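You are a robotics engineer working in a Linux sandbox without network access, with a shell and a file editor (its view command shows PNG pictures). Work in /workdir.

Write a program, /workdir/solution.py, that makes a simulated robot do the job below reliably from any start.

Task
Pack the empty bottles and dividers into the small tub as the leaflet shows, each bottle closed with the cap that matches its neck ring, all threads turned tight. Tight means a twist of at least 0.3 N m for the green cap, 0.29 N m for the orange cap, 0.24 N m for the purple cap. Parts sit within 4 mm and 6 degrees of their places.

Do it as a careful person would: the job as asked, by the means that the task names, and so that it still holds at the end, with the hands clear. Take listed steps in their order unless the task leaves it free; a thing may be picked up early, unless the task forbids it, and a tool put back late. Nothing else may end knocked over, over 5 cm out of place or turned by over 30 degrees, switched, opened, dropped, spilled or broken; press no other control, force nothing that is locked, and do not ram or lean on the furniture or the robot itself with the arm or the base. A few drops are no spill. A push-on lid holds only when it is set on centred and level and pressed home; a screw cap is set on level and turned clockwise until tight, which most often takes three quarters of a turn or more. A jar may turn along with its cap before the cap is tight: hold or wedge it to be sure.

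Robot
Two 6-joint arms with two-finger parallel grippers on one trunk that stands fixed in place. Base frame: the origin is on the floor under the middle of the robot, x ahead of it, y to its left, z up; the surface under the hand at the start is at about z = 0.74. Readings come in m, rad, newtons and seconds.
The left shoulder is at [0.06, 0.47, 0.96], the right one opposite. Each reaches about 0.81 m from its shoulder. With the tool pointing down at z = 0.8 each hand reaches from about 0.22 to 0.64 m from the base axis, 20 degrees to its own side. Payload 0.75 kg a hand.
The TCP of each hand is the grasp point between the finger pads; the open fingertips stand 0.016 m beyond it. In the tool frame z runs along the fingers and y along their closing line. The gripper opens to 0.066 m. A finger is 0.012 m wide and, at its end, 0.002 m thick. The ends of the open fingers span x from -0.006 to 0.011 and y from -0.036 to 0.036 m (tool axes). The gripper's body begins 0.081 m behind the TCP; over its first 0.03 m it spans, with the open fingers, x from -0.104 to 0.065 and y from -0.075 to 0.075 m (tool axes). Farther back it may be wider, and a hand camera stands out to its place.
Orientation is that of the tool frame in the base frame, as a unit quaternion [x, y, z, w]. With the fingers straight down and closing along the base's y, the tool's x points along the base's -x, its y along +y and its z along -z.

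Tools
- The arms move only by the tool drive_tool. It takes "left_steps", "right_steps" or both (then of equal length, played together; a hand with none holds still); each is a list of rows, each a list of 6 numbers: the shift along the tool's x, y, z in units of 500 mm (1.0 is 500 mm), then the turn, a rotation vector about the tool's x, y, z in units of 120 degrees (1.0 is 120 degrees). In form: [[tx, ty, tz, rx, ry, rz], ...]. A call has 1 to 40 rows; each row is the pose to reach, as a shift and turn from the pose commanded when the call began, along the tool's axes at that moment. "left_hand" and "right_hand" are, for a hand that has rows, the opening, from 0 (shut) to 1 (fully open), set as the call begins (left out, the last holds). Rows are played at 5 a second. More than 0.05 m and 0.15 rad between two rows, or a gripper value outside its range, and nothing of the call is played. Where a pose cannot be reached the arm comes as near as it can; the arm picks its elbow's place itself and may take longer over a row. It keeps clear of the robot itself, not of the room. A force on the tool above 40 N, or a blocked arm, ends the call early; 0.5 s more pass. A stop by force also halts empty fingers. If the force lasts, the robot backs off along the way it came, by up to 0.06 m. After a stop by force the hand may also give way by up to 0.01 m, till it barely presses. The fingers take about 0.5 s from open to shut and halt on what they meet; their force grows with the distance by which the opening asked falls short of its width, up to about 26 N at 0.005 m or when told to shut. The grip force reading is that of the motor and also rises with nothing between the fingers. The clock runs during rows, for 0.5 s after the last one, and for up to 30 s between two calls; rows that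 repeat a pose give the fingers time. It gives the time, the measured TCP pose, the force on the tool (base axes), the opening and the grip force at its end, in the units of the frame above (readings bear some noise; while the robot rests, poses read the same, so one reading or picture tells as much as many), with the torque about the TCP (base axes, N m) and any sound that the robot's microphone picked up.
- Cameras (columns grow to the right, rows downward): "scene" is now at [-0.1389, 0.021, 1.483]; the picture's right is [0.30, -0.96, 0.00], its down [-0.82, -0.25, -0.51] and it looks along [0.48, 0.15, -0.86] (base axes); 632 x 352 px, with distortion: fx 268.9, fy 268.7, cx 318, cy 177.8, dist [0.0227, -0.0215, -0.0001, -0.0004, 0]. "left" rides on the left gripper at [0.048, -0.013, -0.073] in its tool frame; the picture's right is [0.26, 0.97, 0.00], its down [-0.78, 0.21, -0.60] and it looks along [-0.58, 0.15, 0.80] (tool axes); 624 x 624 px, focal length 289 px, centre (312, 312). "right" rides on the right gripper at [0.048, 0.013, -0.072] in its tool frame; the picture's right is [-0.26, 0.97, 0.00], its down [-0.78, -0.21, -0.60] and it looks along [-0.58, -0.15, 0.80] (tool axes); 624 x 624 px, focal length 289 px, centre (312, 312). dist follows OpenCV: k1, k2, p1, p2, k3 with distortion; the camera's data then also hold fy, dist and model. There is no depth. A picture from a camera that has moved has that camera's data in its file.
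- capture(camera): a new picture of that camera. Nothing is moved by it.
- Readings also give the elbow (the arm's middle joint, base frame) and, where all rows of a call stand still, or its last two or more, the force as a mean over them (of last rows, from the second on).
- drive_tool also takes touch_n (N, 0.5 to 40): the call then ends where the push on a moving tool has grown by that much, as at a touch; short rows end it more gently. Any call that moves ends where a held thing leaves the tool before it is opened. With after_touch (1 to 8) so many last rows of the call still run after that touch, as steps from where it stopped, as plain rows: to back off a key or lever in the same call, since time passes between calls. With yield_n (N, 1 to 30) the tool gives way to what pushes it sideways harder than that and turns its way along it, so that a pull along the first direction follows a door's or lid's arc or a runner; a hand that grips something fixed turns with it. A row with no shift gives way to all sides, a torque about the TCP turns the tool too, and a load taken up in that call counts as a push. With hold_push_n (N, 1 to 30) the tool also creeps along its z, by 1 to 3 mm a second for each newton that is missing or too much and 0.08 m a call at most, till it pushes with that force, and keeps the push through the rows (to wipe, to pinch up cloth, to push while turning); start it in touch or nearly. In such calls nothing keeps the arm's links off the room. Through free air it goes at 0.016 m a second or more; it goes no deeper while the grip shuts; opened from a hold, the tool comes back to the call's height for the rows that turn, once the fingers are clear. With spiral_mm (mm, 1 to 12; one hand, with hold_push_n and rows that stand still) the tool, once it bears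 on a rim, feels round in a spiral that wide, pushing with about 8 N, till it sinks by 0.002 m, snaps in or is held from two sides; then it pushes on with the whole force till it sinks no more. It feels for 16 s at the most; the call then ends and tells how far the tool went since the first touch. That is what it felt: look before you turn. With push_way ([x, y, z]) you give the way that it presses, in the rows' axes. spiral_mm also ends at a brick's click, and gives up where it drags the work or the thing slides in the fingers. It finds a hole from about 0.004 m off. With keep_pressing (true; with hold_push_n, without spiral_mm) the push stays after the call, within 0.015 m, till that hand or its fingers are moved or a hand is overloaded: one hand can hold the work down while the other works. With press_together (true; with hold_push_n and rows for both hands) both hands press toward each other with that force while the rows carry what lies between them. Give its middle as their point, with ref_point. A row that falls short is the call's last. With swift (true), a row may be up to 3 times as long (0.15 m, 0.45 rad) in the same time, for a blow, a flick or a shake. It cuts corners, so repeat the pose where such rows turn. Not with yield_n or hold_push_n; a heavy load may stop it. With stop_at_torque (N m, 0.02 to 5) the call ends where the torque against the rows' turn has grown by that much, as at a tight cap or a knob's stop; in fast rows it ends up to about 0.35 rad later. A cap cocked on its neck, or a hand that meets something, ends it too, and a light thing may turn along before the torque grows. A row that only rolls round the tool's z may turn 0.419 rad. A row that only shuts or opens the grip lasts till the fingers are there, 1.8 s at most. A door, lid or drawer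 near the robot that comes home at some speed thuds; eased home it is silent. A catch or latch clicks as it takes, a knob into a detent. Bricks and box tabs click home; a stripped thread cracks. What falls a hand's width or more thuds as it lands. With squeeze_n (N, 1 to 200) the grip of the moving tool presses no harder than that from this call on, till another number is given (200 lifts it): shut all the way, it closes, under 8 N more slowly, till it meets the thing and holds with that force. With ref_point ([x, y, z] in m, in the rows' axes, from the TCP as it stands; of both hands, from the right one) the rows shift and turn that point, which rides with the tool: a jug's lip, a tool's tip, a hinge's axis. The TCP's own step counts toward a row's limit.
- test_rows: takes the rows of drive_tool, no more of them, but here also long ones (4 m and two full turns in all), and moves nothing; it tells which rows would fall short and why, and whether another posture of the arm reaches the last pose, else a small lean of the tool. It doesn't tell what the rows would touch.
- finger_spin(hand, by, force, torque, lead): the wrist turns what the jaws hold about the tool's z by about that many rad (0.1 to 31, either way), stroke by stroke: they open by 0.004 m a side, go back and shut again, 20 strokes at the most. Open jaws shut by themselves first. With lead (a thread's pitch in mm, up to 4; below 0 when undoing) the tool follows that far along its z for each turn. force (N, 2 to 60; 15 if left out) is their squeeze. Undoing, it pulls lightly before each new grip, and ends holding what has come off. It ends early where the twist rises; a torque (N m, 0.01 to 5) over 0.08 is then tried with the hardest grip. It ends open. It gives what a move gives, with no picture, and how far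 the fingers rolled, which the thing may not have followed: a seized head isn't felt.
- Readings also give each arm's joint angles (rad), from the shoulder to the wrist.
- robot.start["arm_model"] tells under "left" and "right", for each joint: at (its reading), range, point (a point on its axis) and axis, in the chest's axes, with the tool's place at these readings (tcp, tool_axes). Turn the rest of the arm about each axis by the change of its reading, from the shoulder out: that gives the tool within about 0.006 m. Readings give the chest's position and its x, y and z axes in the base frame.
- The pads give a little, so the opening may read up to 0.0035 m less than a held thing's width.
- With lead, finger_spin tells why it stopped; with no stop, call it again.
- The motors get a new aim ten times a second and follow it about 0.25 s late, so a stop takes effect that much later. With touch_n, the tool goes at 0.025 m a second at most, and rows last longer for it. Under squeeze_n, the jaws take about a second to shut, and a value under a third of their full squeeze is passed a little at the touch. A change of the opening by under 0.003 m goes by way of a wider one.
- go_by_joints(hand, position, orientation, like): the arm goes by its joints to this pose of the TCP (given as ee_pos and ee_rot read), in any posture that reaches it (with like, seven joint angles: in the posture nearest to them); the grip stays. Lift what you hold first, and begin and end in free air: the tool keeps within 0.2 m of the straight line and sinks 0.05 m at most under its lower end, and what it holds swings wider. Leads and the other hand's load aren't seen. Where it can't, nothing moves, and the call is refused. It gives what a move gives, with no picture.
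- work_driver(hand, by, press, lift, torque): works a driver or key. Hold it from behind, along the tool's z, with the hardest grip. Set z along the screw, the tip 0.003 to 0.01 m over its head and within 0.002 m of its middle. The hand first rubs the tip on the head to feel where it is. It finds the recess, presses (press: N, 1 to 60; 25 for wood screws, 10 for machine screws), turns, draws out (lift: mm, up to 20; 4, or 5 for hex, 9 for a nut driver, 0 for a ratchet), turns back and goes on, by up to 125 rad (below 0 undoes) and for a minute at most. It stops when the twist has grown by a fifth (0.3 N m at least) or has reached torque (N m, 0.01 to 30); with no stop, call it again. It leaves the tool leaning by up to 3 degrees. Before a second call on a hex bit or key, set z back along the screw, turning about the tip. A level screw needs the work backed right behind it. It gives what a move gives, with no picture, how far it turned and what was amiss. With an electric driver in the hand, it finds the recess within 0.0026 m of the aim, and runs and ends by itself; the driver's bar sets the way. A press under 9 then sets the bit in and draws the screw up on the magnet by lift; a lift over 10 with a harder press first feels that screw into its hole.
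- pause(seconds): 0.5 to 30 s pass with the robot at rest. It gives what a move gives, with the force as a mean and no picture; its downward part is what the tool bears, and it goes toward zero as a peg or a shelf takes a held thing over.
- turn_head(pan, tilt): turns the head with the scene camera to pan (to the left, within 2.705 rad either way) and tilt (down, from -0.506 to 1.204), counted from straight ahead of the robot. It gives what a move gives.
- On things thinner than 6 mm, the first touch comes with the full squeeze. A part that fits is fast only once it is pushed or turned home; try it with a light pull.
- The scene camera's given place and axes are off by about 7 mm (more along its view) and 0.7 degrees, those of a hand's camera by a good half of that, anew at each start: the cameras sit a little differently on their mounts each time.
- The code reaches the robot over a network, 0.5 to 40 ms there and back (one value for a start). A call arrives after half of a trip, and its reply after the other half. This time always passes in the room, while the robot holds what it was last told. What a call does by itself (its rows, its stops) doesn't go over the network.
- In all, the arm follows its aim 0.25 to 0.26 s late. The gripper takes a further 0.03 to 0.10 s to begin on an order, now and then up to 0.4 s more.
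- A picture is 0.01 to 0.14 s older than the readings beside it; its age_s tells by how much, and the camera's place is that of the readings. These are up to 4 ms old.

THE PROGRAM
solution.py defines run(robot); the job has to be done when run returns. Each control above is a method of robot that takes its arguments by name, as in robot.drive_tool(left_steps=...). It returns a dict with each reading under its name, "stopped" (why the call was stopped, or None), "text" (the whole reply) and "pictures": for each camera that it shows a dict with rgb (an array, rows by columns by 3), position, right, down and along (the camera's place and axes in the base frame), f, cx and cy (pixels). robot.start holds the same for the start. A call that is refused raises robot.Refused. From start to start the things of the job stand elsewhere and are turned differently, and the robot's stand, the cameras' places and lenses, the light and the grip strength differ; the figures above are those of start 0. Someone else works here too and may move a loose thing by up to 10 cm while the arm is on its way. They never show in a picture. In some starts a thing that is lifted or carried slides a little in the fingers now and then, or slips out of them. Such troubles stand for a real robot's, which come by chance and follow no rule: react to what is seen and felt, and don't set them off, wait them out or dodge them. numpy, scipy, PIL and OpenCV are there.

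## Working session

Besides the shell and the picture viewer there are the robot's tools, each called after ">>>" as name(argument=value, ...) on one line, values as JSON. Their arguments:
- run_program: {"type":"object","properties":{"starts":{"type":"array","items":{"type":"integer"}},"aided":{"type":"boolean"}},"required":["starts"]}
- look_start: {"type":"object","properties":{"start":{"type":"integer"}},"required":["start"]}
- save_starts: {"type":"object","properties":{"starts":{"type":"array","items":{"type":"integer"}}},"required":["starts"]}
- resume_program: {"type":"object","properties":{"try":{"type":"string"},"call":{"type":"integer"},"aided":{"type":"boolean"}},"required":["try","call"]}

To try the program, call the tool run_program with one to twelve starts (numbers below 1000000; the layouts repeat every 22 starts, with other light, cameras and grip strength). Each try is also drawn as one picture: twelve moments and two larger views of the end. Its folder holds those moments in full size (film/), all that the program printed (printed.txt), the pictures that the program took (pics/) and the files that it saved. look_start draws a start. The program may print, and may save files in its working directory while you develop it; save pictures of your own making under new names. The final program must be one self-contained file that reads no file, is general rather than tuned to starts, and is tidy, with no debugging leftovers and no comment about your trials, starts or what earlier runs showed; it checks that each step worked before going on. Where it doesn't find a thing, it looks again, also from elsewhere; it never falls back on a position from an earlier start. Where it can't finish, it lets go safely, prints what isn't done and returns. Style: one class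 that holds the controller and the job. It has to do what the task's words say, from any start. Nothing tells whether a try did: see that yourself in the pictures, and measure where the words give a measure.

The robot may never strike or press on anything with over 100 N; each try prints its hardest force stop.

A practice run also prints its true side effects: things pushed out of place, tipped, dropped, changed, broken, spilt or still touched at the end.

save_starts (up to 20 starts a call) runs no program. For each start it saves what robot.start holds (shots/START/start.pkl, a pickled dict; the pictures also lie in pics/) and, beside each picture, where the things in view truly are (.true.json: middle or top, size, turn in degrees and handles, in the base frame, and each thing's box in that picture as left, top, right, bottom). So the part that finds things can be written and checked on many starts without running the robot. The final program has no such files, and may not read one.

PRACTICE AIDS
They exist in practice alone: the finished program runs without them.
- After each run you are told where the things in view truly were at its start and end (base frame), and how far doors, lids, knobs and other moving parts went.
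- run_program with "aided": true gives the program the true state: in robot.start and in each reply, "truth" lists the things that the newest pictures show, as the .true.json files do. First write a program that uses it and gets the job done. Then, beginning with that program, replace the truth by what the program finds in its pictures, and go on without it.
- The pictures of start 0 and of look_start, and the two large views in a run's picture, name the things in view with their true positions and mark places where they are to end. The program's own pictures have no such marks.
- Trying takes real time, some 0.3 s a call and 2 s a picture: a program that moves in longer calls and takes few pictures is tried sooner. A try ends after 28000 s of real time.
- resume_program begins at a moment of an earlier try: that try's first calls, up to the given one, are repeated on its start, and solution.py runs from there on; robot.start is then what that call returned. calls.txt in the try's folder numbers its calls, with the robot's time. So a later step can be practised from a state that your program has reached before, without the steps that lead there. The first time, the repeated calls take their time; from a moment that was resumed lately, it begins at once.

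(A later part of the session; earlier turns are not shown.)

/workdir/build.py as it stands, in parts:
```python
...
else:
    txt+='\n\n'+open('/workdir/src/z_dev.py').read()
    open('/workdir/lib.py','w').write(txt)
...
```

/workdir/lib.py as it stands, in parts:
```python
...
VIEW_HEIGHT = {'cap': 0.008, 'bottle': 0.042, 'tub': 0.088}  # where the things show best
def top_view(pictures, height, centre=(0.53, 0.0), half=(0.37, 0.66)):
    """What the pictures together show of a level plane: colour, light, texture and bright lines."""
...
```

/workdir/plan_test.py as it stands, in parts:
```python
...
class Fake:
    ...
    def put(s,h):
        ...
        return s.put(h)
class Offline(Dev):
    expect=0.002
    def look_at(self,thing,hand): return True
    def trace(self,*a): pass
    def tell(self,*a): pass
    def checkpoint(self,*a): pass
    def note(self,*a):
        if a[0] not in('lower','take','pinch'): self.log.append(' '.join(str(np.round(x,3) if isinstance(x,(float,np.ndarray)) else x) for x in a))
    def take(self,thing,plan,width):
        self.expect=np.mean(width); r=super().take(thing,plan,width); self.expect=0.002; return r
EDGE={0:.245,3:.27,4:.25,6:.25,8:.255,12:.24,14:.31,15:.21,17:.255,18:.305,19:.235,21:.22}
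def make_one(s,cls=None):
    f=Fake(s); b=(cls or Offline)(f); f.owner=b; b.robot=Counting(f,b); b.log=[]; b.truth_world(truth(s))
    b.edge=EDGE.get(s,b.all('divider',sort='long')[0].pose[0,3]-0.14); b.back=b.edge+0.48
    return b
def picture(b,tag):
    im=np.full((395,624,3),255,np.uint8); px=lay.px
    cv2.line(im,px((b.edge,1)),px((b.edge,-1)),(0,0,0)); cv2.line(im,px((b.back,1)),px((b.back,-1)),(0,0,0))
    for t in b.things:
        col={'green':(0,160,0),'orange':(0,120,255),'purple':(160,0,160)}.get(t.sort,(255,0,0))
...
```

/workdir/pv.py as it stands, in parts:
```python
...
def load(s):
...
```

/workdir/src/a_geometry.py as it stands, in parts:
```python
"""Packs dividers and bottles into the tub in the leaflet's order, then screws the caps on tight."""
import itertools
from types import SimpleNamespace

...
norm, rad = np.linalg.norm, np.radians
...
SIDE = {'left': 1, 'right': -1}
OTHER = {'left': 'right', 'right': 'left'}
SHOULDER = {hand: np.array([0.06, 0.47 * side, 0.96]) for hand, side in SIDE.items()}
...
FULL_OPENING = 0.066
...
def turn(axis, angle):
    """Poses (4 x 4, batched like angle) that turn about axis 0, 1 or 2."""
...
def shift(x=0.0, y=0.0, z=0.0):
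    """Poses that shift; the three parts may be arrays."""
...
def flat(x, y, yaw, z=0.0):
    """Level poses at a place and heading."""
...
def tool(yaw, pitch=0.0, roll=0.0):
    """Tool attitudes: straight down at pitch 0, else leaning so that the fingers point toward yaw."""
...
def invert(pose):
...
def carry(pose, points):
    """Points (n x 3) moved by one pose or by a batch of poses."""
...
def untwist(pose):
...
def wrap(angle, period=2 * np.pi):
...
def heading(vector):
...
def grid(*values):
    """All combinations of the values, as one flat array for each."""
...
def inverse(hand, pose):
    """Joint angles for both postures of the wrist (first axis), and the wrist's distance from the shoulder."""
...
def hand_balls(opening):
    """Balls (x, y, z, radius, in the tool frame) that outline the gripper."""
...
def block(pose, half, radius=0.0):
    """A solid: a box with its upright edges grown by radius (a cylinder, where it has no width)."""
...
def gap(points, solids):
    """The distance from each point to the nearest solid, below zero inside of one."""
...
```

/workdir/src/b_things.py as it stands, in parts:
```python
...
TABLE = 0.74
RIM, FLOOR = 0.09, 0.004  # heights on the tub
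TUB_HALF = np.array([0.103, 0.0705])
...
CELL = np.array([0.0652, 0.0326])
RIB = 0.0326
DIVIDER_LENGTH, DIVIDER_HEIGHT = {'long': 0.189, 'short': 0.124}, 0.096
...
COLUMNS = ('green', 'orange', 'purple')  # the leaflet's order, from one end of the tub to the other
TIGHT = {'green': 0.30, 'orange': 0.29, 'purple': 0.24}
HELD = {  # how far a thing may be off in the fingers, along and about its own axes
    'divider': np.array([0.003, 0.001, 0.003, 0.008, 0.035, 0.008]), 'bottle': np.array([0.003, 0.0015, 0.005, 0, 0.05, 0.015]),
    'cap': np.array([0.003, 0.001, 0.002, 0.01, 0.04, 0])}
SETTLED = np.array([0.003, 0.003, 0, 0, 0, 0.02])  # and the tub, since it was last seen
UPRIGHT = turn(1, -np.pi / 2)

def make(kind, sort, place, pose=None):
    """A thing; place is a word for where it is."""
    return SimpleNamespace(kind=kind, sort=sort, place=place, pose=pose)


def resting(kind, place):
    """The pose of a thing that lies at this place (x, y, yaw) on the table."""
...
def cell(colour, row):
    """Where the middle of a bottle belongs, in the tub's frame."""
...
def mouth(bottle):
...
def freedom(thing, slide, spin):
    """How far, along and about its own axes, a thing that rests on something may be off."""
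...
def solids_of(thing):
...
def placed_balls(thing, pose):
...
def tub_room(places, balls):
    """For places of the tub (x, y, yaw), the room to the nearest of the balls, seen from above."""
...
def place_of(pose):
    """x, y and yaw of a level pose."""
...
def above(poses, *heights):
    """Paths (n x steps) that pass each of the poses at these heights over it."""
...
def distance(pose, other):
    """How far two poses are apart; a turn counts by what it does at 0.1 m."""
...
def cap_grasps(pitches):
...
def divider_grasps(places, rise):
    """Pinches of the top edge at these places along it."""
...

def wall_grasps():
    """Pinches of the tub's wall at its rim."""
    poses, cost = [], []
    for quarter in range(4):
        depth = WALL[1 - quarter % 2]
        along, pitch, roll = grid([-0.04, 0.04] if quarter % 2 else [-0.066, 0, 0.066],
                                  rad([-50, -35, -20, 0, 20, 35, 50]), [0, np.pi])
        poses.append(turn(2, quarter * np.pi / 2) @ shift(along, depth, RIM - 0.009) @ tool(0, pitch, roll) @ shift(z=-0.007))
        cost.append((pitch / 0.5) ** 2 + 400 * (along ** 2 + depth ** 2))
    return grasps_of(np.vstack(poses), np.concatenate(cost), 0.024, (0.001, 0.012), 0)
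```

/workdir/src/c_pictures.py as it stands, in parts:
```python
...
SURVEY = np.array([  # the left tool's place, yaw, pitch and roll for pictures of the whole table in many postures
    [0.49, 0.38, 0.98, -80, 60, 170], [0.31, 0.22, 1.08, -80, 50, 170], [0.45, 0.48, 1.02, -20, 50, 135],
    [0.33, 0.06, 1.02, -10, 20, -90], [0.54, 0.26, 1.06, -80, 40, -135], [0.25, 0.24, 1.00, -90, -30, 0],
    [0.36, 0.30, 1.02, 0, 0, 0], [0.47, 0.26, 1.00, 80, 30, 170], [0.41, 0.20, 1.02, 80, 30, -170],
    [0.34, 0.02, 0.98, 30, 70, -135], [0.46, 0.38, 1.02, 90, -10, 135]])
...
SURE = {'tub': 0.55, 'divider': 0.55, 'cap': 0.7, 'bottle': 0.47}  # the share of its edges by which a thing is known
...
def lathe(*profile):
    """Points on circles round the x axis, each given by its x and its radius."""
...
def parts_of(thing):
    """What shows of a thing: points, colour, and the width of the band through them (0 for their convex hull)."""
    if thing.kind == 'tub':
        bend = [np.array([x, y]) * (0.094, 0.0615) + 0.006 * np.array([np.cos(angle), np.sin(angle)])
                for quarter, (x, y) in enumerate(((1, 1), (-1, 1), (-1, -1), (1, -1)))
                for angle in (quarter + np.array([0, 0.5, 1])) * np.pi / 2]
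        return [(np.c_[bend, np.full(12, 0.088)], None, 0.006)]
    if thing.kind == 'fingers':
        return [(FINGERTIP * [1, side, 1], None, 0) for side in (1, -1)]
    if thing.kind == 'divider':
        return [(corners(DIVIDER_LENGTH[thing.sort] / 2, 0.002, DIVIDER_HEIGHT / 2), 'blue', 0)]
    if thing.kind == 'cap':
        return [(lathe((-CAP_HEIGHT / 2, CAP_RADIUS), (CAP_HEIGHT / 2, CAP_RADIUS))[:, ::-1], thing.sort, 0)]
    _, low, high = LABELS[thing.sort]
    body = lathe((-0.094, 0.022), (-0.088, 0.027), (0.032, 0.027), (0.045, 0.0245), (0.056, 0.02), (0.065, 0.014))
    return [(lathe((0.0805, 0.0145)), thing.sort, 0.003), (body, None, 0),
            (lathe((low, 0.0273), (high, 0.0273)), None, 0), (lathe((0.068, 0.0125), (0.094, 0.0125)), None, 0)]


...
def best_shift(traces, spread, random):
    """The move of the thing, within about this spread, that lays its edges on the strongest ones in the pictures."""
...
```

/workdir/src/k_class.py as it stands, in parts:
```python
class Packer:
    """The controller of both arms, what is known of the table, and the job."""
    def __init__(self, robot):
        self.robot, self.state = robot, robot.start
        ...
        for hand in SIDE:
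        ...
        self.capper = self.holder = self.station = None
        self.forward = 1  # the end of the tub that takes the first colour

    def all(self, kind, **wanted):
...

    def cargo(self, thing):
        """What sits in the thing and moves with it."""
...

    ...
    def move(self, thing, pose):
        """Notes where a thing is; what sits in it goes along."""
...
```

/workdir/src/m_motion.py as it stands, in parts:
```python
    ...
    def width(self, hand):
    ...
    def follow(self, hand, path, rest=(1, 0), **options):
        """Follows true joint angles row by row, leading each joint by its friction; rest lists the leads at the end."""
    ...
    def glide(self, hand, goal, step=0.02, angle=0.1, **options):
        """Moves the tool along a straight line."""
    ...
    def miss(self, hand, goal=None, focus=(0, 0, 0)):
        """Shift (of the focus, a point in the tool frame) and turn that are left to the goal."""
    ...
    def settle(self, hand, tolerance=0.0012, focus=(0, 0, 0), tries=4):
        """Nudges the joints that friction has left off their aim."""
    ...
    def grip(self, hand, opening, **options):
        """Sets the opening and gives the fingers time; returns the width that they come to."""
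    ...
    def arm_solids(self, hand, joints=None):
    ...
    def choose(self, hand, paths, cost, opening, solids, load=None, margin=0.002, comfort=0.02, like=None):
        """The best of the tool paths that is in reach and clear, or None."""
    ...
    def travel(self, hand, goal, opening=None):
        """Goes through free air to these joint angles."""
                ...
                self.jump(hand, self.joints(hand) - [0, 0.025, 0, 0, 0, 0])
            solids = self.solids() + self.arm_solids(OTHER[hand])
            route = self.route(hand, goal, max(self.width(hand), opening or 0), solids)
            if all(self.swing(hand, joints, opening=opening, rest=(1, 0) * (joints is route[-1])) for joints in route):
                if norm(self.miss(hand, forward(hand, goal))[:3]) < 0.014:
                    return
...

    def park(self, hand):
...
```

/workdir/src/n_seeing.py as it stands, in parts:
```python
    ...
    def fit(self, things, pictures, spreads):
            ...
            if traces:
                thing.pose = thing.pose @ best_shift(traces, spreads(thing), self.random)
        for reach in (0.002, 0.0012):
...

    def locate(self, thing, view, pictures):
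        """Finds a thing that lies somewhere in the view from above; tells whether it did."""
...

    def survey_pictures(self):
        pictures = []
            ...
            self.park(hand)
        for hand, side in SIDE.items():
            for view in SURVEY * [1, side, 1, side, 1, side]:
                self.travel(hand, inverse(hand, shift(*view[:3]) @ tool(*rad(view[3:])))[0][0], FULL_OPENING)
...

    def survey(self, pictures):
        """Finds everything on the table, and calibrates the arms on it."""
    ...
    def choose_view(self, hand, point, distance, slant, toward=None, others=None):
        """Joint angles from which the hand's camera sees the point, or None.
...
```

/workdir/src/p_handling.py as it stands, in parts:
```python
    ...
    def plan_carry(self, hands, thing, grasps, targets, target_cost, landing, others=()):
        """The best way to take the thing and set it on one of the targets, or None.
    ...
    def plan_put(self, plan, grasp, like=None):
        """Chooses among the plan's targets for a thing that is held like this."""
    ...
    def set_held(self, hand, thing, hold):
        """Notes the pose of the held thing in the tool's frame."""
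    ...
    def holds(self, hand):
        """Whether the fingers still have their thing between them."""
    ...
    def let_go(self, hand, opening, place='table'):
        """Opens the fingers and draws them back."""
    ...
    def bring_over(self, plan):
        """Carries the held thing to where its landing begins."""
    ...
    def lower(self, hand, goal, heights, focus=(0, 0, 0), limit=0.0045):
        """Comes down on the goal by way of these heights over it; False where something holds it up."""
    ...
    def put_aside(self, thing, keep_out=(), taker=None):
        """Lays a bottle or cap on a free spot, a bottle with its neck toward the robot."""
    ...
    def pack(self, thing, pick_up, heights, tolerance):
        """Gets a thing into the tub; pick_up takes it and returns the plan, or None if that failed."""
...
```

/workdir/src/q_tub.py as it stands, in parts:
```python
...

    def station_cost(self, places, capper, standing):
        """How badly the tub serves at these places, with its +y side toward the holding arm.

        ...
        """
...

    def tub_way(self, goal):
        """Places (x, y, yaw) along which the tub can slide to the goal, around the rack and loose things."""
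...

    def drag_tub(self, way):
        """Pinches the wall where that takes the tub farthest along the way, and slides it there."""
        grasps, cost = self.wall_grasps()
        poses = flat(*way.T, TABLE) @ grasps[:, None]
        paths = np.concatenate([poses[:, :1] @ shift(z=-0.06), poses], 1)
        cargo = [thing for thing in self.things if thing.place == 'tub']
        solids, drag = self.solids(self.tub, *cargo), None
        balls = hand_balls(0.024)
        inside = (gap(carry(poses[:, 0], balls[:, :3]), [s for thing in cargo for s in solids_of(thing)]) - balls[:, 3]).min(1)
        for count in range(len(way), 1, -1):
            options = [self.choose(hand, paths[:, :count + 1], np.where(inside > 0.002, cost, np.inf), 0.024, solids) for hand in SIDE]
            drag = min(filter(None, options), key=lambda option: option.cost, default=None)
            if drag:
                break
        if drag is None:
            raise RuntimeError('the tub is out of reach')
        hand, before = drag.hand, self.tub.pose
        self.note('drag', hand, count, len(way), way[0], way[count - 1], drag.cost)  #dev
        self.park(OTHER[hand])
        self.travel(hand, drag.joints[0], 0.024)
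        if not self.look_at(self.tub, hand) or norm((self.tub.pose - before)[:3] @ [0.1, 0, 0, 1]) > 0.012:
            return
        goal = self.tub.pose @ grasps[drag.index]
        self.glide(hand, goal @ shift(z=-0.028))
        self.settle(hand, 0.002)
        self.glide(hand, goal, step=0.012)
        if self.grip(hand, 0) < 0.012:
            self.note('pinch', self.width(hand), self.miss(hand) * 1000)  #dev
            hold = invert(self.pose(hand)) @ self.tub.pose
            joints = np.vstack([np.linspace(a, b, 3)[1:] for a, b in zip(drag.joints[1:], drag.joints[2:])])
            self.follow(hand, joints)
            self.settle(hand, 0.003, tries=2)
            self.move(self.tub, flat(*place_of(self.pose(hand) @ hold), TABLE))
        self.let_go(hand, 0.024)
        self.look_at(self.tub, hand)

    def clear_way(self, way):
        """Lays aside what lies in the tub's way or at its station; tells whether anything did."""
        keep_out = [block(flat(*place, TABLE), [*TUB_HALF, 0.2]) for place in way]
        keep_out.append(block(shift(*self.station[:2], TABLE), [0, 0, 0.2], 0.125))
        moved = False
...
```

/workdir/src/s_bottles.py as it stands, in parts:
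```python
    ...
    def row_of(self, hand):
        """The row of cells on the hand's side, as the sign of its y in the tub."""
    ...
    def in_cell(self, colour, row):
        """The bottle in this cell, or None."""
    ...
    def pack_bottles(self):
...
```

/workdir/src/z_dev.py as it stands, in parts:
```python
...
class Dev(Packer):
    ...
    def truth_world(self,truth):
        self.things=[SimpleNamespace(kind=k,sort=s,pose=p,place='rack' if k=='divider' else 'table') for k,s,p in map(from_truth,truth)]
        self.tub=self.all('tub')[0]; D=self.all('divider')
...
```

```bash
cd /workdir && cat > src/r_dividers.py <<'E'
    # ---- Dividers ----

    def pick_up_divider(self, divider, slot):
        """Slot 0 takes the long divider, -1 and 1 the short ones; their middle is left free, where they cross it."""
        targets = self.tub.pose @ flat(slot * RIB, 0, abs(slot) * np.pi / 2 + np.array([0, np.pi]), FLOOR + DIVIDER_HEIGHT / 2)
        places, landing, plan = [-0.024, 0.024] if slot else [0], [0.13 * Z, 0.06 * Z], None
        if divider.place != 'hand':
            plan = self.plan_carry(SIDE, divider, divider_grasps(places, 0.115), targets, 0, landing)
        if plan is None or divider.place == 'rack' and plan.cost > 8:
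            if divider.place != 'hand' and not self.hold_out(divider):
                return None
            plan = self.plan_carry([self.capper], divider, divider_grasps(places, 0.01), targets, 0, landing,
                                   self.arm_solids(self.holder))
        if plan is None:
            raise RuntimeError('the %s divider cannot be handed over' % divider.sort)
        self.note('divider', plan.hand, plan.pick.cost, plan.put.cost, plan.pick.room)  #dev
        return plan if self.take(plan) else None

    def hold_out(self, divider):
        """The holding arm takes a divider that is too far for the other one by its end, and holds it out."""
        side = SIDE[self.holder]
        end = side * np.sign(divider.pose[1, 0])
        targets = flat(np.arange(0.3, 0.42, 0.02), -0.02 * side, end * side * np.pi / 2, TABLE + 0.18)
        grasps = divider_grasps([end * (DIVIDER_LENGTH[divider.sort] / 2 - 0.03)], 0.115)
        grasps.cost = 30 * (grasps.poses[:, 0, 0, 2] + 0.6 * end) ** 2
        plan = self.plan_carry([self.holder], divider, grasps, targets, 0, [0.001 * Z])
        if plan is None:
            raise RuntimeError('the %s divider is out of reach' % divider.sort)
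        return self.take(plan) and self.bring_over(plan) and self.check_hold(self.holder, [self.holder])

    def pack_dividers(self):
        for divider, slot in zip(self.all('divider'), (0, 1, -1)):
            self.pack(divider, lambda: self.pick_up_divider(divider, slot), (0.104, 0.076, 0.055, 0.03, 0.001), 0.0008)
E
cat > src/t_caps.py <<'E'
    # ---- Caps ----

    def plan_cap(self, cap, bottle):
        """The capping hand comes straight down, its wrist wound back for a long clockwise stroke."""
        hand, grasps = self.capper, cap_grasps([0])
        targets = shift(*mouth(bottle)) @ turn(2, rad(np.arange(0, 360, 15)))
        wound = -SIDE[hand] * inverse(hand, targets @ grasps.poses[0, 0])[0][0, :, 5]
        return self.plan_carry([hand], cap, grasps, targets, 4 * abs(wound + 2.5), [0.06 * Z])

    def pick_up_cap(self, bottle):
        """Takes a cap for the bottle; one that lies out of reach is passed on by way of the table."""
        for cap in self.all('cap', sort=bottle.sort, place='lost'):
            self.find_again(cap)
        cap = min(self.all('cap', sort=bottle.sort, place='table'),
                  key=lambda cap: norm(cap.pose[:3, 3] - SHOULDER[self.capper]))
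        plan = self.plan_cap(cap, bottle)
        if plan is None or plan.pick.cost > 9:
            self.put_aside(cap, self.station_room(), self.capper)
            plan = self.plan_cap(cap, bottle)
        return plan if plan and self.take(plan) else None

    def hold_neck(self, bottle):
        """A level grip of the bottle's neck, under the cap's place, from the holding arm's side."""
        hand, before = self.holder, mouth(bottle)
        inward = heading(-self.row_of(hand) * self.tub.pose[:3, 1])
        yaw, pitch = grid(rad(np.arange(-25, 26, 5)), rad([86, 90, 94]))
        poses = shift(*before - 0.027 * Z) @ tool(inward + yaw, pitch, np.pi) @ shift(z=-0.007)
        paths = poses[:, None] @ shift(z=np.array([-0.055, -0.03, 0]))
        hold = self.choose(hand, paths, (yaw / 0.3) ** 2 + ((pitch - np.pi / 2) / 0.1) ** 2, 0.046, self.solids(bottle),
                           margin=0.0, comfort=0.012)
        if hold is None:
            raise RuntimeError('the neck of the %s bottle is out of reach' % bottle.sort)
        self.travel(hand, hold.joints[0], 0.046)
        if not self.look_at(bottle, hand):
            return False
        _, near, there = shift(*mouth(bottle) - before) @ hold.path
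        self.glide(hand, near)
        self.settle(hand, 0.0015)
        self.glide(hand, there, step=0.012)
        got = self.grip(hand, 0)
        self.note('hold', got, self.miss(hand) * 1000, hold.cost, hold.room)  #dev
        return 0.018 < got < 0.036

    def free_neck(self):
        if self.width(self.holder) < 0.04:
            self.grip(self.holder, 0.046)
            self.glide(self.holder, self.pose(self.holder) @ shift(z=-0.055))

    def set_cap(self, plan, bottle):
        """Sets the held cap level on the neck; tells whether it has sunk onto the start of the thread."""
        hand, arm = self.capper, self.arm[self.capper]
        plan.targets = shift(*mouth(bottle) - plan.targets[0, :3, 3]) @ plan.targets
        if not self.plan_put(plan, invert(arm.hold)) or not self.bring_over(plan):
            return False
        for _ in range(3):
            if not self.check_hold(hand, SIDE, bottle):
                return False
            goal = shift(*mouth(bottle) - plan.target[:3, 3]) @ plan.target @ invert(arm.hold)
            self.glide(hand, shift(z=0.014) @ goal)
            self.settle(hand, 0.0008, arm.hold[:3, 3])
            self.tell(arm.held, 'cap hover', untwist(arm.hold @ plan.grasp) * 1000)  #dev
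            self.glide(hand, shift(z=-0.003) @ goal, step=0.006, rest=(1,))
            self.tell(arm.held, 'cap down', self.miss(hand, goal) * 1000)  #dev
            if self.miss(hand, goal)[2] > -0.004:
                if distance(arm.hold, invert(plan.grasp)) > 0.003:
                    self.regrip(bottle)
                return True
            self.glide(hand, shift(z=0.045) @ goal)
        return False

    def wrist(self):
        """How far the capping hand is turned clockwise."""
        return -SIDE[self.capper] * self.joints(self.capper)[5]

    def roll(self, angle, sink=0.0, step=0.3, **options):
        """Turns the capping hand about its own axis (clockwise, seen from above) and follows a thread down."""
        hand, count = self.capper, int(abs(angle) / step) + 1
        part = np.arange(1, count + 1) / count
        done = self.play(hand, self.arm[hand].command @ turn(2, angle * part) @ shift(z=sink * part), **options)
        self.arm[hand].aim = self.joints(hand)
        return done

    def regrip(self, bottle, wrist=-2.5):
        """Takes a new, square grip of the cap on the bottle, with the wrist at this angle."""
        hand, arm = self.capper, self.arm[self.capper]
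        centre = (self.pose(hand) @ arm.hold)[:3, 3]
        self.grip(hand, 0.04)
        self.glide(hand, shift(*centre[:2], mouth(bottle)[2] + 0.0125) @ tool(heading(-self.pose(hand)[:3, 0])))
        self.roll(wrist - self.wrist(), step=0.4)
        got = self.grip(hand, 0)
        self.note('regrip', got, self.pose(hand)[:3, 3])  #dev
        self.set_held(hand, arm.held, invert(cap_grasps([0]).poses[0, 0]))

    def screw(self, bottle):
        """Turns the cap stroke by stroke until it is snug; one that jams early or never takes is taken off again."""
        hand, turned = self.capper, 0.0
        for stroke in range(4):
            if stroke:
                self.regrip(bottle)
            start = self.wrist()
            free = self.roll(2.7 - start, 0.002, stop_at_torque=0.14)
            turned += self.wrist() - start
            self.tell(self.arm[hand].held, 'stroke', np.degrees(turned), free, self.pose(hand)[:3, 3])  #dev
            if not free:
                break
        if not free and turned > rad(200):
            return True
        self.roll(-2.7 - self.wrist(), -0.002)
        self.glide(hand, shift(z=0.045) @ self.pose(hand), step=0.008)
        return False

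    def tighten(self, wanted):
        """Turns on in small steps; returns the greatest twist, less the wrist's own friction."""
        hand, most = self.capper, 0.0
        for _ in range(20):
            self.roll(rad(3), step=0.03)
            first = self.state[hand + '_ft_torque'][2]
            self.play(hand, [self.arm[hand].command] * 2)
            most = max(most, (first + self.state[hand + '_ft_torque'][2]) / 2 - 0.05)
            self.note('tighten', first, self.state[hand + '_ft_torque'][2], self.state[self.holder + '_ft_torque'][2])  #dev
            if most > wanted:
                break
        return most

    def close_bottle(self, colour):
        """Screws a cap onto the bottle in the holding arm's row, while that arm keeps the bottle from turning."""
        plan = None
        for _ in range(6):
            self.free_neck()
            if not self.holds(self.capper):
                self.bring_tub()
            bottle = self.in_cell(colour, self.row_of(self.holder))
            if not self.holds(self.capper):
                plan = self.pick_up_cap(bottle)
            if plan and self.hold_neck(bottle) and self.set_cap(plan, bottle) and self.screw(bottle):
                plan.thing.twist = self.tighten(1.25 * TIGHT[colour])
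                self.let_go(self.capper, 0.042, 'tub')
                self.free_neck()
                plan.thing.pose = shift(*mouth(bottle) - 0.004 * Z)
                self.tell(plan.thing, 'closed', plan.thing.twist)  #dev
                return
        raise RuntimeError('a bottle could not be closed with its %s cap' % colour)

    def close_bottles(self):
        """The holding arm reaches only the nearer row, so the tub is turned round for the other one."""
        for turns in (0, 1):
            if turns:
                self.bring_tub(self.forward_yaw() + np.pi)
            for colour in COLUMNS:
                self.close_bottle(colour)
                self.checkpoint('cap%d%s' % (turns, colour))  #dev
E
cat > src/u_finish.py <<'E'
    # ---- The last check ----

    def inspect(self):
        """Looks at the packed tub from several sides; returns each cap with the way from it to the middle of its cell."""
        point, pictures, caps = self.tub.pose[:3, 3] + 0.11 * Z, [], self.all('cap', place='tub')
        for hand, turns in ((self.holder, [0]), (self.capper, [-1.3, 0, 1.3])):
            self.park(OTHER[hand])
            for toward in heading(point - SHOULDER[hand]) + np.array(turns):
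                view = self.choose_view(hand, point, 0.25, rad(35), toward)
                if view is not None:
                    self.travel(hand, view, FULL_OPENING)
                    pictures.append(self.snap(hand))
        if not self.spot(self.tub, pictures):
            self.find_again(self.tub)
        shown = self.fit([self.tub] + caps, pictures, lambda thing: SETTLED if thing is self.tub else [0.003, 0.003, 0.001, 0, 0, 0])
        ways = []
        for cap, share in zip(caps, shown[1:]):
            middle = self.tub.pose @ cell(cap.sort, np.sign((invert(self.tub.pose) @ cap.pose)[1, 3]))
            ways.append((cap, (middle - cap.pose)[:3, 3] * [1, 1, 0]))
            self.tell(cap, 'inspect', share, self.tub.pose[:3, :3].T @ ways[-1][1] * -1000)  #dev
        return ways

    def shift_bottle(self, cap, way):
        """Lifts a bottle a little by its cap and sets it down this much farther."""
        hand, grasps = self.capper, cap_grasps([0])
        solids = [solid for other in self.all('cap', place='tub') if other is not cap for solid in solids_of(other)]
        grasp = self.choose(hand, above(cap.pose @ grasps.poses[0], 0.05, 0), 0, 0.042, solids)
        if grasp is None:
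            return
        self.travel(hand, grasp.joints[0], 0.042)
        if not self.look_at(cap, hand):
            return
        goal = cap.pose @ grasps.poses[0, grasp.index]
        self.glide(hand, goal, step=0.012)
        self.settle(hand, 0.0008)
        if grasps.width[0] < self.grip(hand, 0) < grasps.width[1]:
            start = self.pose(hand)
            end = shift(*way + start[:3, :3] @ ((invert(start) @ goal)[:3, 3] * -X) * 0) @ start
            self.glide(hand, shift(z=0.004) @ end, step=0.003)
            self.settle(hand, 0.0006, (0, 0, 0.15))
            self.glide(hand, end, step=0.003)
            self.tell(cap, 'shifted', self.miss(hand) * 1000)  #dev
            cap.pose = shift(*way) @ cap.pose
        self.grip(hand, 0.042)
        self.glide(hand, shift(z=0.05) @ self.pose(hand))

    def centre_bottles(self):
        """The bottles have play in their cells: those that stand off the middle are set right. Returns the worst offset."""
        for attempt in range(4):
            ways = self.inspect()
            astray = [(cap, way) for cap, way in ways if norm(way) > (0.0028 if attempt else 0.0022)]
            if not astray or attempt == 3:
                return max(norm(way) for _, way in ways)
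            for cap, way in astray:
                self.shift_bottle(cap, way)

    # ---- The job ----

    def do_job(self):
        self.survey(self.survey_pictures())
        for thing in self.things:
            if thing.place == 'lost':
                self.find_again(thing)
        self.choose_sides()
        self.checkpoint('survey')  #dev
        self.pack_dividers()
        self.checkpoint('dividers')  #dev
        self.pack_bottles()
        self.checkpoint('bottles')  #dev
        self.close_bottles()
        if self.centre_bottles() > 0.004:
            print('Not done: a bottle stands more than 4 mm off the middle of its cell.')

    def give_up(self):
        """Lays down what the hands hold."""
        for hand, arm in self.arm.items():
            if self.holds(hand):
                thing = arm.held
                x, y = grid(np.arange(self.edge + 0.1, self.back - 0.1, 0.02), SIDE[hand] * np.arange(0.1, 0.5, 0.02))
                spot = np.c_[x, y, 0 * x + TABLE + 0.02][gap(np.c_[x, y, 0 * x + TABLE + 0.02], self.solids()[1:]).argmax()]
                pose = shift(*spot) @ tool(0)
                balls = carry(pose, arm.load[:, :3])[:, 2] - arm.load[:, 3]
                pose = shift(z=TABLE - min(balls.min(), spot[2] - 0.016)) @ pose
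                self.travel(hand, inverse(hand, shift(z=0.12) @ pose)[0][0])
                self.glide(hand, pose, step=0.012)
                self.let_go(hand, FULL_OPENING)

    def report(self):
        """Prints what isn't done."""
        for thing in self.things:
            if thing.kind in ('divider', 'bottle', 'cap') and thing.place != 'tub':
                print('Not done: a %s %s is not in its place.' % (thing.sort, thing.kind))
            elif thing.kind == 'cap' and thing.twist < TIGHT[thing.sort]:
                print('Not done: a %s cap is not tight.' % thing.sort)

    def run(self):
        try:
            self.do_job()
        except (RuntimeError, self.robot.Refused) as trouble:
            print('Stopped early: %s.' % trouble)
            self.note(traceback.format_exc())  #dev
            for step in (self.free_neck, self.give_up):
                with contextlib.suppress(RuntimeError, self.robot.Refused):
                    step()
        for hand in SIDE:
            with contextlib.suppress(RuntimeError, self.robot.Refused):
                self.park(hand)
        self.report()
E
cat > src/z_run.py <<'E'
def run(robot):
    Packer(robot).run()
E
python3 - <<'E'
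p='/workdir/src/a_geometry.py'; s=open(p).read()
s=s.replace("import itertools\n","import contextlib\nimport itertools\n"); open(p,'w').write(s)

p='/workdir/src/q_tub.py'; s=open(p).read()
a=s.index("    def station_cost"); b=s.index("    def tub_way")
s=s[:a]+'''    def station_cost(self, places, capper):
        """How badly the tub serves at these places, with its +y side toward the holding arm.

        The capping arm has to come straight down on that row, the other one to reach it from the side.
        """
        poses, holder = flat(*places.T), OTHER[capper]
        row = carry(poses, np.array([[x, CELL[1], 0] for x in (-CELL[0], CELL[0])]))[..., :2]
        near, far = (norm(row - SHOULDER[hand][:2], axis=-1).max(1) for hand in (capper, holder))
        askew = wrap(heading(SHOULDER[holder][:2] - row.mean(1)) - places[:, 2] - np.pi / 2)
        rack = gap(poses[:, :3, 3] + (TABLE + 0.012) * Z, solids_of(self.rack))
        cost = ((np.maximum(near - 0.51, 0) / 0.01) ** 2 + (np.maximum(far - 0.69, 0) / 0.015) ** 2 + (askew / 0.12) ** 2
                + (np.maximum(0.15 - rack, 0) / 0.008) ** 2 + (np.maximum(self.edge + 0.13 - places[:, 0], 0) / 0.015) ** 2)
        for divider in self.all('divider', place='rack'):
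            cost += (np.maximum(0.03 - tub_room(places, placed_balls(divider, divider.pose)), 0) / 0.003) ** 2
        return cost

    def choose_sides(self):
        """The arm that has the more room beside the rack screws the caps on; the tub's station is on its side."""
        options = []
        for hand, side in SIDE.items():
            places = np.stack(grid(np.arange(0.3, 0.55, 0.005), side * np.arange(0.05, 0.35, 0.005),
                                   np.pi / 2 + side * rad(np.arange(40, 90, 3))), -1)
            cost = self.station_cost(places, hand) + 30 * side * self.rack.pose[1, 3]
            options.append((cost.min(), hand, places[cost.argmin()]))
        _, self.capper, self.station = min(options)
        self.holder = OTHER[self.capper]

    def station_room(self):
        """Where nothing may lie, so that the tub can be turned round."""
        return [block(shift(*self.station[:2], TABLE), [0, 0, 0.2], 0.125)]

'''+s[b:]
a=s.index("    def wall_grasps")
s=s[:a]+'''    def drag_tub(self, way):
        """Pinches the wall where that takes the tub farthest along the way, and slides it there."""
        grasps, cargo, drag = wall_grasps(), self.cargo(self.tub), None
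        poses = flat(*way.T, TABLE) @ grasps.poses[:, None]
        paths = np.concatenate([poses[:, :1] @ shift(z=-0.06), poses], 1)
        solids, balls = self.solids(self.tub, *cargo), hand_balls(grasps.opening)
        inside = gap(carry(poses[:, 0], balls[:, :3]), [solid for thing in cargo for solid in solids_of(thing)]) - balls[:, 3]
        cost = np.where(inside.min(1) > 0.002, grasps.cost, np.inf)
        for count in range(len(way), 1, -1):
            options = [self.choose(hand, paths[:, :count + 1], cost, grasps.opening, solids) for hand in self.free_hands()]
            drag = min(filter(None, options), key=lambda option: option.cost, default=None)
            if drag:
                break
        if drag is None:
            raise RuntimeError('the tub is out of reach')
        hand = drag.hand
        self.note('drag', hand, count, len(way), way[0], way[count - 1], drag.cost)  #dev
        self.park(OTHER[hand])
        self.travel(hand, drag.joints[0], grasps.opening)
        if not self.look_at(self.tub, hand):
            return
        goal = self.tub.pose @ grasps.poses[drag.index]
        self.glide(hand, goal @ shift(z=-0.028))
        self.settle(hand, 0.002)
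        self.glide(hand, goal, step=0.012)
        if grasps.width[0] < self.grip(hand, 0) < grasps.width[1]:
            self.note('pinch', self.width(hand), self.miss(hand) * 1000)  #dev
            hold = invert(self.pose(hand)) @ self.tub.pose
            self.follow(hand, np.vstack([np.linspace(a, b, 3)[1:] for a, b in zip(drag.joints[1:], drag.joints[2:])]))
            self.settle(hand, 0.003, tries=2)
            self.move(self.tub, flat(*place_of(self.pose(hand) @ hold), TABLE))
        self.let_go(hand, grasps.opening)
        self.look_at(self.tub, hand)

    def steer_tub(self, goal):
        """Slides and turns the full tub toward the goal: the fingers, dipped in among the necks, push the bottles."""
        hand, step = self.capper, goal - place_of(self.tub.pose)
        step[2] = np.clip(step[2], -1.7, 1.7)
        play = np.r_[0.006 * step[:2] / max(norm(step[:2]), 0.01), PADDLE_PLAY * np.clip(step[2] / 0.05, -1, 1)]
        grasps = shift(z=PADDLE_HEIGHT) @ tool(rad([90, -90]))
        moves = np.vstack([np.linspace(0, step + play, 12), step])

        def path(grasp):
            poses = flat(*(place_of(self.tub.pose) + moves).T, TABLE) @ grasp
            return np.concatenate([above(poses[:1], 0.1)[0], poses])

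        paddle = self.choose(hand, np.array([path(grasp) for grasp in grasps]), 0, PADDLE_WIDTH, [])
        if paddle is None:
            raise RuntimeError('the tub is out of reach')
        self.park(OTHER[hand])
        self.travel(hand, paddle.joints[0], PADDLE_WIDTH)
        if not self.look_at(self.tub, hand):
            return
        poses = path(grasps[paddle.index])
        if self.lower(hand, poses[1], (0.05, 0)):
            self.glide(hand, poses[-2], step=0.008, angle=0.07)
            self.tell(self.tub, 'steered', step, self.miss(hand) * 1000)  #dev
            self.glide(hand, poses[-1], step=0.008)
            self.move(self.tub, poses[-1] @ invert(grasps[paddle.index]))
        self.glide(hand, shift(z=0.1) @ self.pose(hand), step=0.012)
        self.look_at(self.tub, hand)

    def clear_way(self, way):
        """Lays aside what lies in the tub's way or at its station; tells whether anything did."""
        keep_out = [block(flat(*place, TABLE), [*TUB_HALF, 0.2]) for place in way] + self.station_room()
        moved = False
        for thing in sorted(self.all('bottle', place='table') + self.all('cap', place='table'),
                            key=lambda thing: (thing.kind != 'bottle', -abs(thing.pose[1, 3]))):
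            balls = placed_balls(thing, thing.pose)
            if (gap(balls[:, :3], keep_out[2:]) - balls[:, 3]).min() < 0.008:
                self.put_aside(thing, keep_out)
                moved = True
        return moved

    def bring_tub(self, half_turns=0):
        """Slides the tub to where both arms can work on it; a full one can also be turned round."""
        least = self.station_cost(self.station[None], self.capper)[0]
        yaw = place_of(self.tub.pose)[2]
        left = wrap(self.station[2] - yaw, np.pi) + half_turns * np.pi
        for attempt in range(12):
            place = place_of(self.tub.pose)
            left, yaw = left - wrap(place[2] - yaw), place[2]
            cost = self.station_cost(np.array([place, place + [0, 0, np.pi]]), self.capper).min()
            self.note('station', place, self.station, cost - least, left) if attempt else 0  #dev
            if cost < least + (3 if attempt else 6) and (abs(left) < 1 or not half_turns):
                return
            if len(self.all('bottle', place='tub')) == 6:
                self.steer_tub(np.r_[self.station[:2], yaw + left])
            else:
                way = self.tub_way(self.station)
                if not self.clear_way(way):
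                    self.drag_tub(way)
        raise RuntimeError('the tub could not be brought into reach')
'''
open(p,'w').write(s)

p='/workdir/src/t_caps.py'; s=open(p).read()
s=s.replace("""            if turns:
                self.bring_tub(self.forward_yaw() + np.pi)
""","""            self.bring_tub(turns)
""")
open(p,'w').write(s)

p='/workdir/src/b_things.py'; s=open(p).read()
s=s.replace("UPRIGHT = turn","PADDLE_HEIGHT, PADDLE_WIDTH, PADDLE_PLAY = 0.155, 0.034, 0.35  # of the fingers among the necks\nUPRIGHT = turn")
s=s.replace("place=place, pose=pose)","place=place, pose=pose, twist=0.0)")
open(p,'w').write(s)

p='/workdir/src/k_class.py'; s=open(p).read()
s=s.replace("        self.forward = 1  # the end of the tub that takes the first colour\n","")
s=s.replace("    def cargo(self","""    def free_hands(self):
        return [hand for hand in SIDE if self.arm[hand].held is None]

    def cargo(self""")
open(p,'w').write(s)

p='/workdir/src/m_motion.py'; s=open(p).read()
s=s.replace("""            solids = self.solids() + self.arm_solids(OTHER[hand])
""","""            solids = self.solids() + self.arm_solids(OTHER[hand])
            if self.holds(OTHER[hand]):
                solids += solids_of(self.arm[OTHER[hand]].held)
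""")
open(p,'w').write(s)

p='/workdir/src/n_seeing.py'; s=open(p).read()
s=s.replace("""    def survey_pictures(self):""",'''    def spot(self, thing, pictures):
        """Finds a thing where it was or, if it lies loose, nearby; tells whether it did."""
        before = thing.pose
        shown, = self.fit([thing], pictures, lambda thing: freedom(thing, 0.004, 0.04))
        self.tell(thing, 'spot', shown, untwist(invert(before) @ thing.pose) * 1000)  #dev
        if shown > SURE[thing.kind]:
            return True
        self.move(thing, before)
        if thing.kind == 'divider' or thing.place == 'tub':
            return False
        return self.locate(thing, top_view(pictures, TABLE + VIEW_HEIGHT[thing.kind], before[:2, 3], (0.24, 0.24)), pictures)

    def find_again(self, thing):
        """Looks for a thing from other places: round where it last was, then over the whole table."""
        self.note('find again', thing.kind, thing.sort, thing.place)  #dev
        found = False
        if thing.pose is not None:
            if thing.place == 'lost':
                thing.pose = resting(thing.kind, place_of(thing.pose))
            point, pictures = thing.pose[:3, 3], []
            hand = min(self.free_hands(), key=lambda hand: norm(point - SHOULDER[hand]))
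            self.park(OTHER[hand])
            for toward in heading(point - SHOULDER[hand]) + np.array([-1.2, 0, 1.2]):
                view = self.choose_view(hand, point, 0.3, rad(30), toward)
                if view is not None:
                    self.travel(hand, view, FULL_OPENING)
                    pictures.append(self.snap(hand))
            if pictures and thing.place == 'tub':
                self.spot(self.tub, pictures)
            found = pictures and self.spot(thing, pictures)
        if not found and thing.kind != 'divider' and thing.place != 'tub':
            pictures = self.survey_pictures()
            found = self.locate(thing, top_view(pictures, TABLE + VIEW_HEIGHT[thing.kind]), pictures)
        if not found:
            raise RuntimeError('a %s %s is nowhere to be seen' % (thing.sort, thing.kind))
        if thing.place == 'lost':
            thing.place = 'table'

    def look_at(self, thing, hand):
        """Checks where a thing is, which someone may have moved; tells whether it is still about where it was."""
        before, joints = thing.pose, self.arm[hand].aim
        seen = self.spot(thing, [self.snap(hand)]) or thing.place == 'hand'
        if not seen:
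            self.find_again(thing)
        stayed = distance(before, thing.pose) < 0.015
        if stayed and not seen:
            opening = self.width(hand)
            self.park(OTHER[hand])
            self.travel(hand, joints)
        return stayed

    def check_hold(self, hand, cameras, base=None):
        """Measures how the thing sits in the fingers, and where the base is that it goes on; False if it is gone."""
        arm = self.arm[hand]
        if not self.holds(hand):
            return False
        thing, pictures = arm.held, [self.snap(camera) for camera in cameras]
        if base and not self.spot(base, pictures):
            self.note('base unseen')  #dev
        best, things = (0.8 * SURE[thing.kind], thing.pose), [thing] + [base] * bool(base)
        for pivot, slide in [(0, 0), (0.1, 0), (-0.1, 0), (0, 0.008), (0.22, 0), (-0.22, 0)]:
            thing.pose = self.pose(hand) @ shift(z=slide) @ turn(1, pivot) @ arm.hold
            shown = self.fit(things, pictures, lambda other: HELD[thing.kind] if other is thing else freedom(other, 0.002, 0.01))
            self.tell(thing, 'held', pivot, slide, shown, untwist(invert(self.pose(hand)) @ thing.pose @ invert(arm.hold)) * 1000)  #dev
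            if shown[0] > best[0]:
                best = shown[0], thing.pose
            if shown[0] > SURE[thing.kind]:
                break
        self.set_held(hand, thing, invert(self.pose(hand)) @ best[1])
        return self.holds(hand)

    def survey_pictures(self):''')
s=s.replace("""        for hand, side in SIDE.items():
            for view in SURVEY * [1, side, 1, side, 1, side]:""","""        for hand in self.free_hands():
            for view in SURVEY * [1, SIDE[hand], 1, SIDE[hand], 1, SIDE[hand]]:""")
s=s.replace("""        before, joints = thing.pose, self.arm[hand].aim
""","""        before, joints, opening = thing.pose, self.arm[hand].aim, self.width(hand)
""").replace("""            opening = self.width(hand)
            self.park(OTHER[hand])
            self.travel(hand, joints)
""","""            self.park(OTHER[hand])
            self.travel(hand, joints, opening)
""")
s=s.replace("thing.pose = thing.pose @ best_shift(traces, spreads(thing), self.random)","self.move(thing, thing.pose @ best_shift(traces, spreads(thing), self.random))")
open(p,'w').write(s)

p='/workdir/src/c_pictures.py'; s=open(p).read()
s=s.replace("""    return [(lathe((0.0805, 0.0145)), thing.sort, 0.003), (body, None, 0),
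            (lathe((low, 0.0273), (high, 0.0273)), None, 0), (lathe((0.068, 0.0125), (0.094, 0.0125)), None, 0)]
""","""    neck = [(lathe((0.0805, 0.0145)), thing.sort, 0.003), (lathe((0.068, 0.0125), (0.094, 0.0125)), None, 0)]
    return neck if thing.place == 'tub' else neck + [(body, None, 0), (lathe((low, 0.0273), (high, 0.0273)), None, 0)]
""")
open(p,'w').write(s)
E
cat > t/p6.py <<'E'
b.choose_sides()
b.things.sort(key=lambda t:-t.pose[0,3] if t.kind=='divider' else -9)
b.pack_dividers(); b.pack_bottles(); b.close_bottles(); b.centre_bottles()
print('  asides',sum(l.startswith('aside') for l in b.log),'drags',sum(l.startswith('drag') for l in b.log),[l for l in b.log if l.startswith(('divider','route','hold'))])
E
python3 - <<'E'
p='/workdir/plan_test.py'; s=open(p).read()
a=s.index("class Offline"); b=s.index("EDGE=")
s=s[:a]+'''class Offline(Dev):
    expect=0.002
    def look_at(self,thing,hand): return True
    def snap(self,hand): return None
    def spot(self,*a): return True
    def fit(self,things,*a): return [1]*len(things)
    def trace(self,*a): pass
    def tell(self,*a): pass
    def checkpoint(self,*a): pass
    def screw(self,b): return True
    def tighten(self,w): return w
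    def note(self,*a):
        if a[0]=='hold': a=a[:1]+a[3:]
        if a[0] not in('lower','take','pinch'): self.log.append(' '.join(str(np.round(x,3) if isinstance(x,(float,np.ndarray)) else x) for x in a))
    def take(self,plan):
        self.expect=np.mean(plan.grasps.width); r=super().take(plan); self.expect=0.002; return r
    def hold_neck(self,b):
        self.expect=0.024; r=super().hold_neck(b); self.expect=0.002; return r
'''+s[b:]
open(p,'w').write(s)
p='/workdir/src/z_dev.py'; s=open(p).read()
s=s.replace("place='rack' if k=='divider' else 'table')","twist=0,place='rack' if k=='divider' else 'table')")
open(p,'w').write(s)
E
python3 build.py dev; OMP_NUM_THREADS=1 python3 plan_test.py '[5]' "$(cat t/p6.py)" v
```

```text
5 right [ 0.41   -0.195   0.5061] calls 391 t 850 cpu 11 there is no clear way for the left arm
   aside bottle orange [ 0.585 -0.249  3.089] [ 0.638 -0.49   2.793] 3.587
   aside bottle purple [ 0.549 -0.122  0.017] [ 0.418 -0.49  -2.793] 4.641
   aside cap green [ 0.377 -0.251 -1.606] [ 0.358 -0.43  -1.571] 5.82
   aside cap orange [ 0.421 -0.136 -1.501] [ 0.418 -0.415 -1.571] 7.074
   station [ 0.587  0.043 -1.623] [ 0.41  -0.195  0.506] 713.539 -1.012
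   drag right 25 25 [ 0.587  0.043 -1.623] [ 0.41  -0.195 -2.635] 8.415
   station [ 0.41  -0.195 -2.635] [ 0.41  -0.195  0.506] -0.0 0.0
   divider right 1.623 3.032 0.011
   divider right 6.252 0.358 0.005
   divider right 1.008 0.184 0.042
   aside bottle green [0.58  0.232 0.017] [0.558 0.235 3.142] 5.404
   aside bottle green [ 0.567 -0.371 -0.105] [ 0.578 -0.37   2.793] 5.325
   aside bottle purple [0.525 0.328 0.035] [ 0.518  0.295 -2.793] 2.268
   hold 1.213 0.012
   hold 3.197 0.007
   aside cap purple [ 0.368 -0.344 -1.553] [ 0.378 -0.505  1.571] 6.849
   hold 1.247 0.012
   station [ 0.41  -0.195 -0.935] [ 0.41  -0.195  0.506] 209.712 1.442
   station [ 0.41  -0.195  0.506] [ 0.41  -0.195  0.506] -0.0 0.0
   aside cap green [ 0.416  0.207 -1.606] [ 0.338 -0.035  1.571] 10.436
   route 5 -0.048
```

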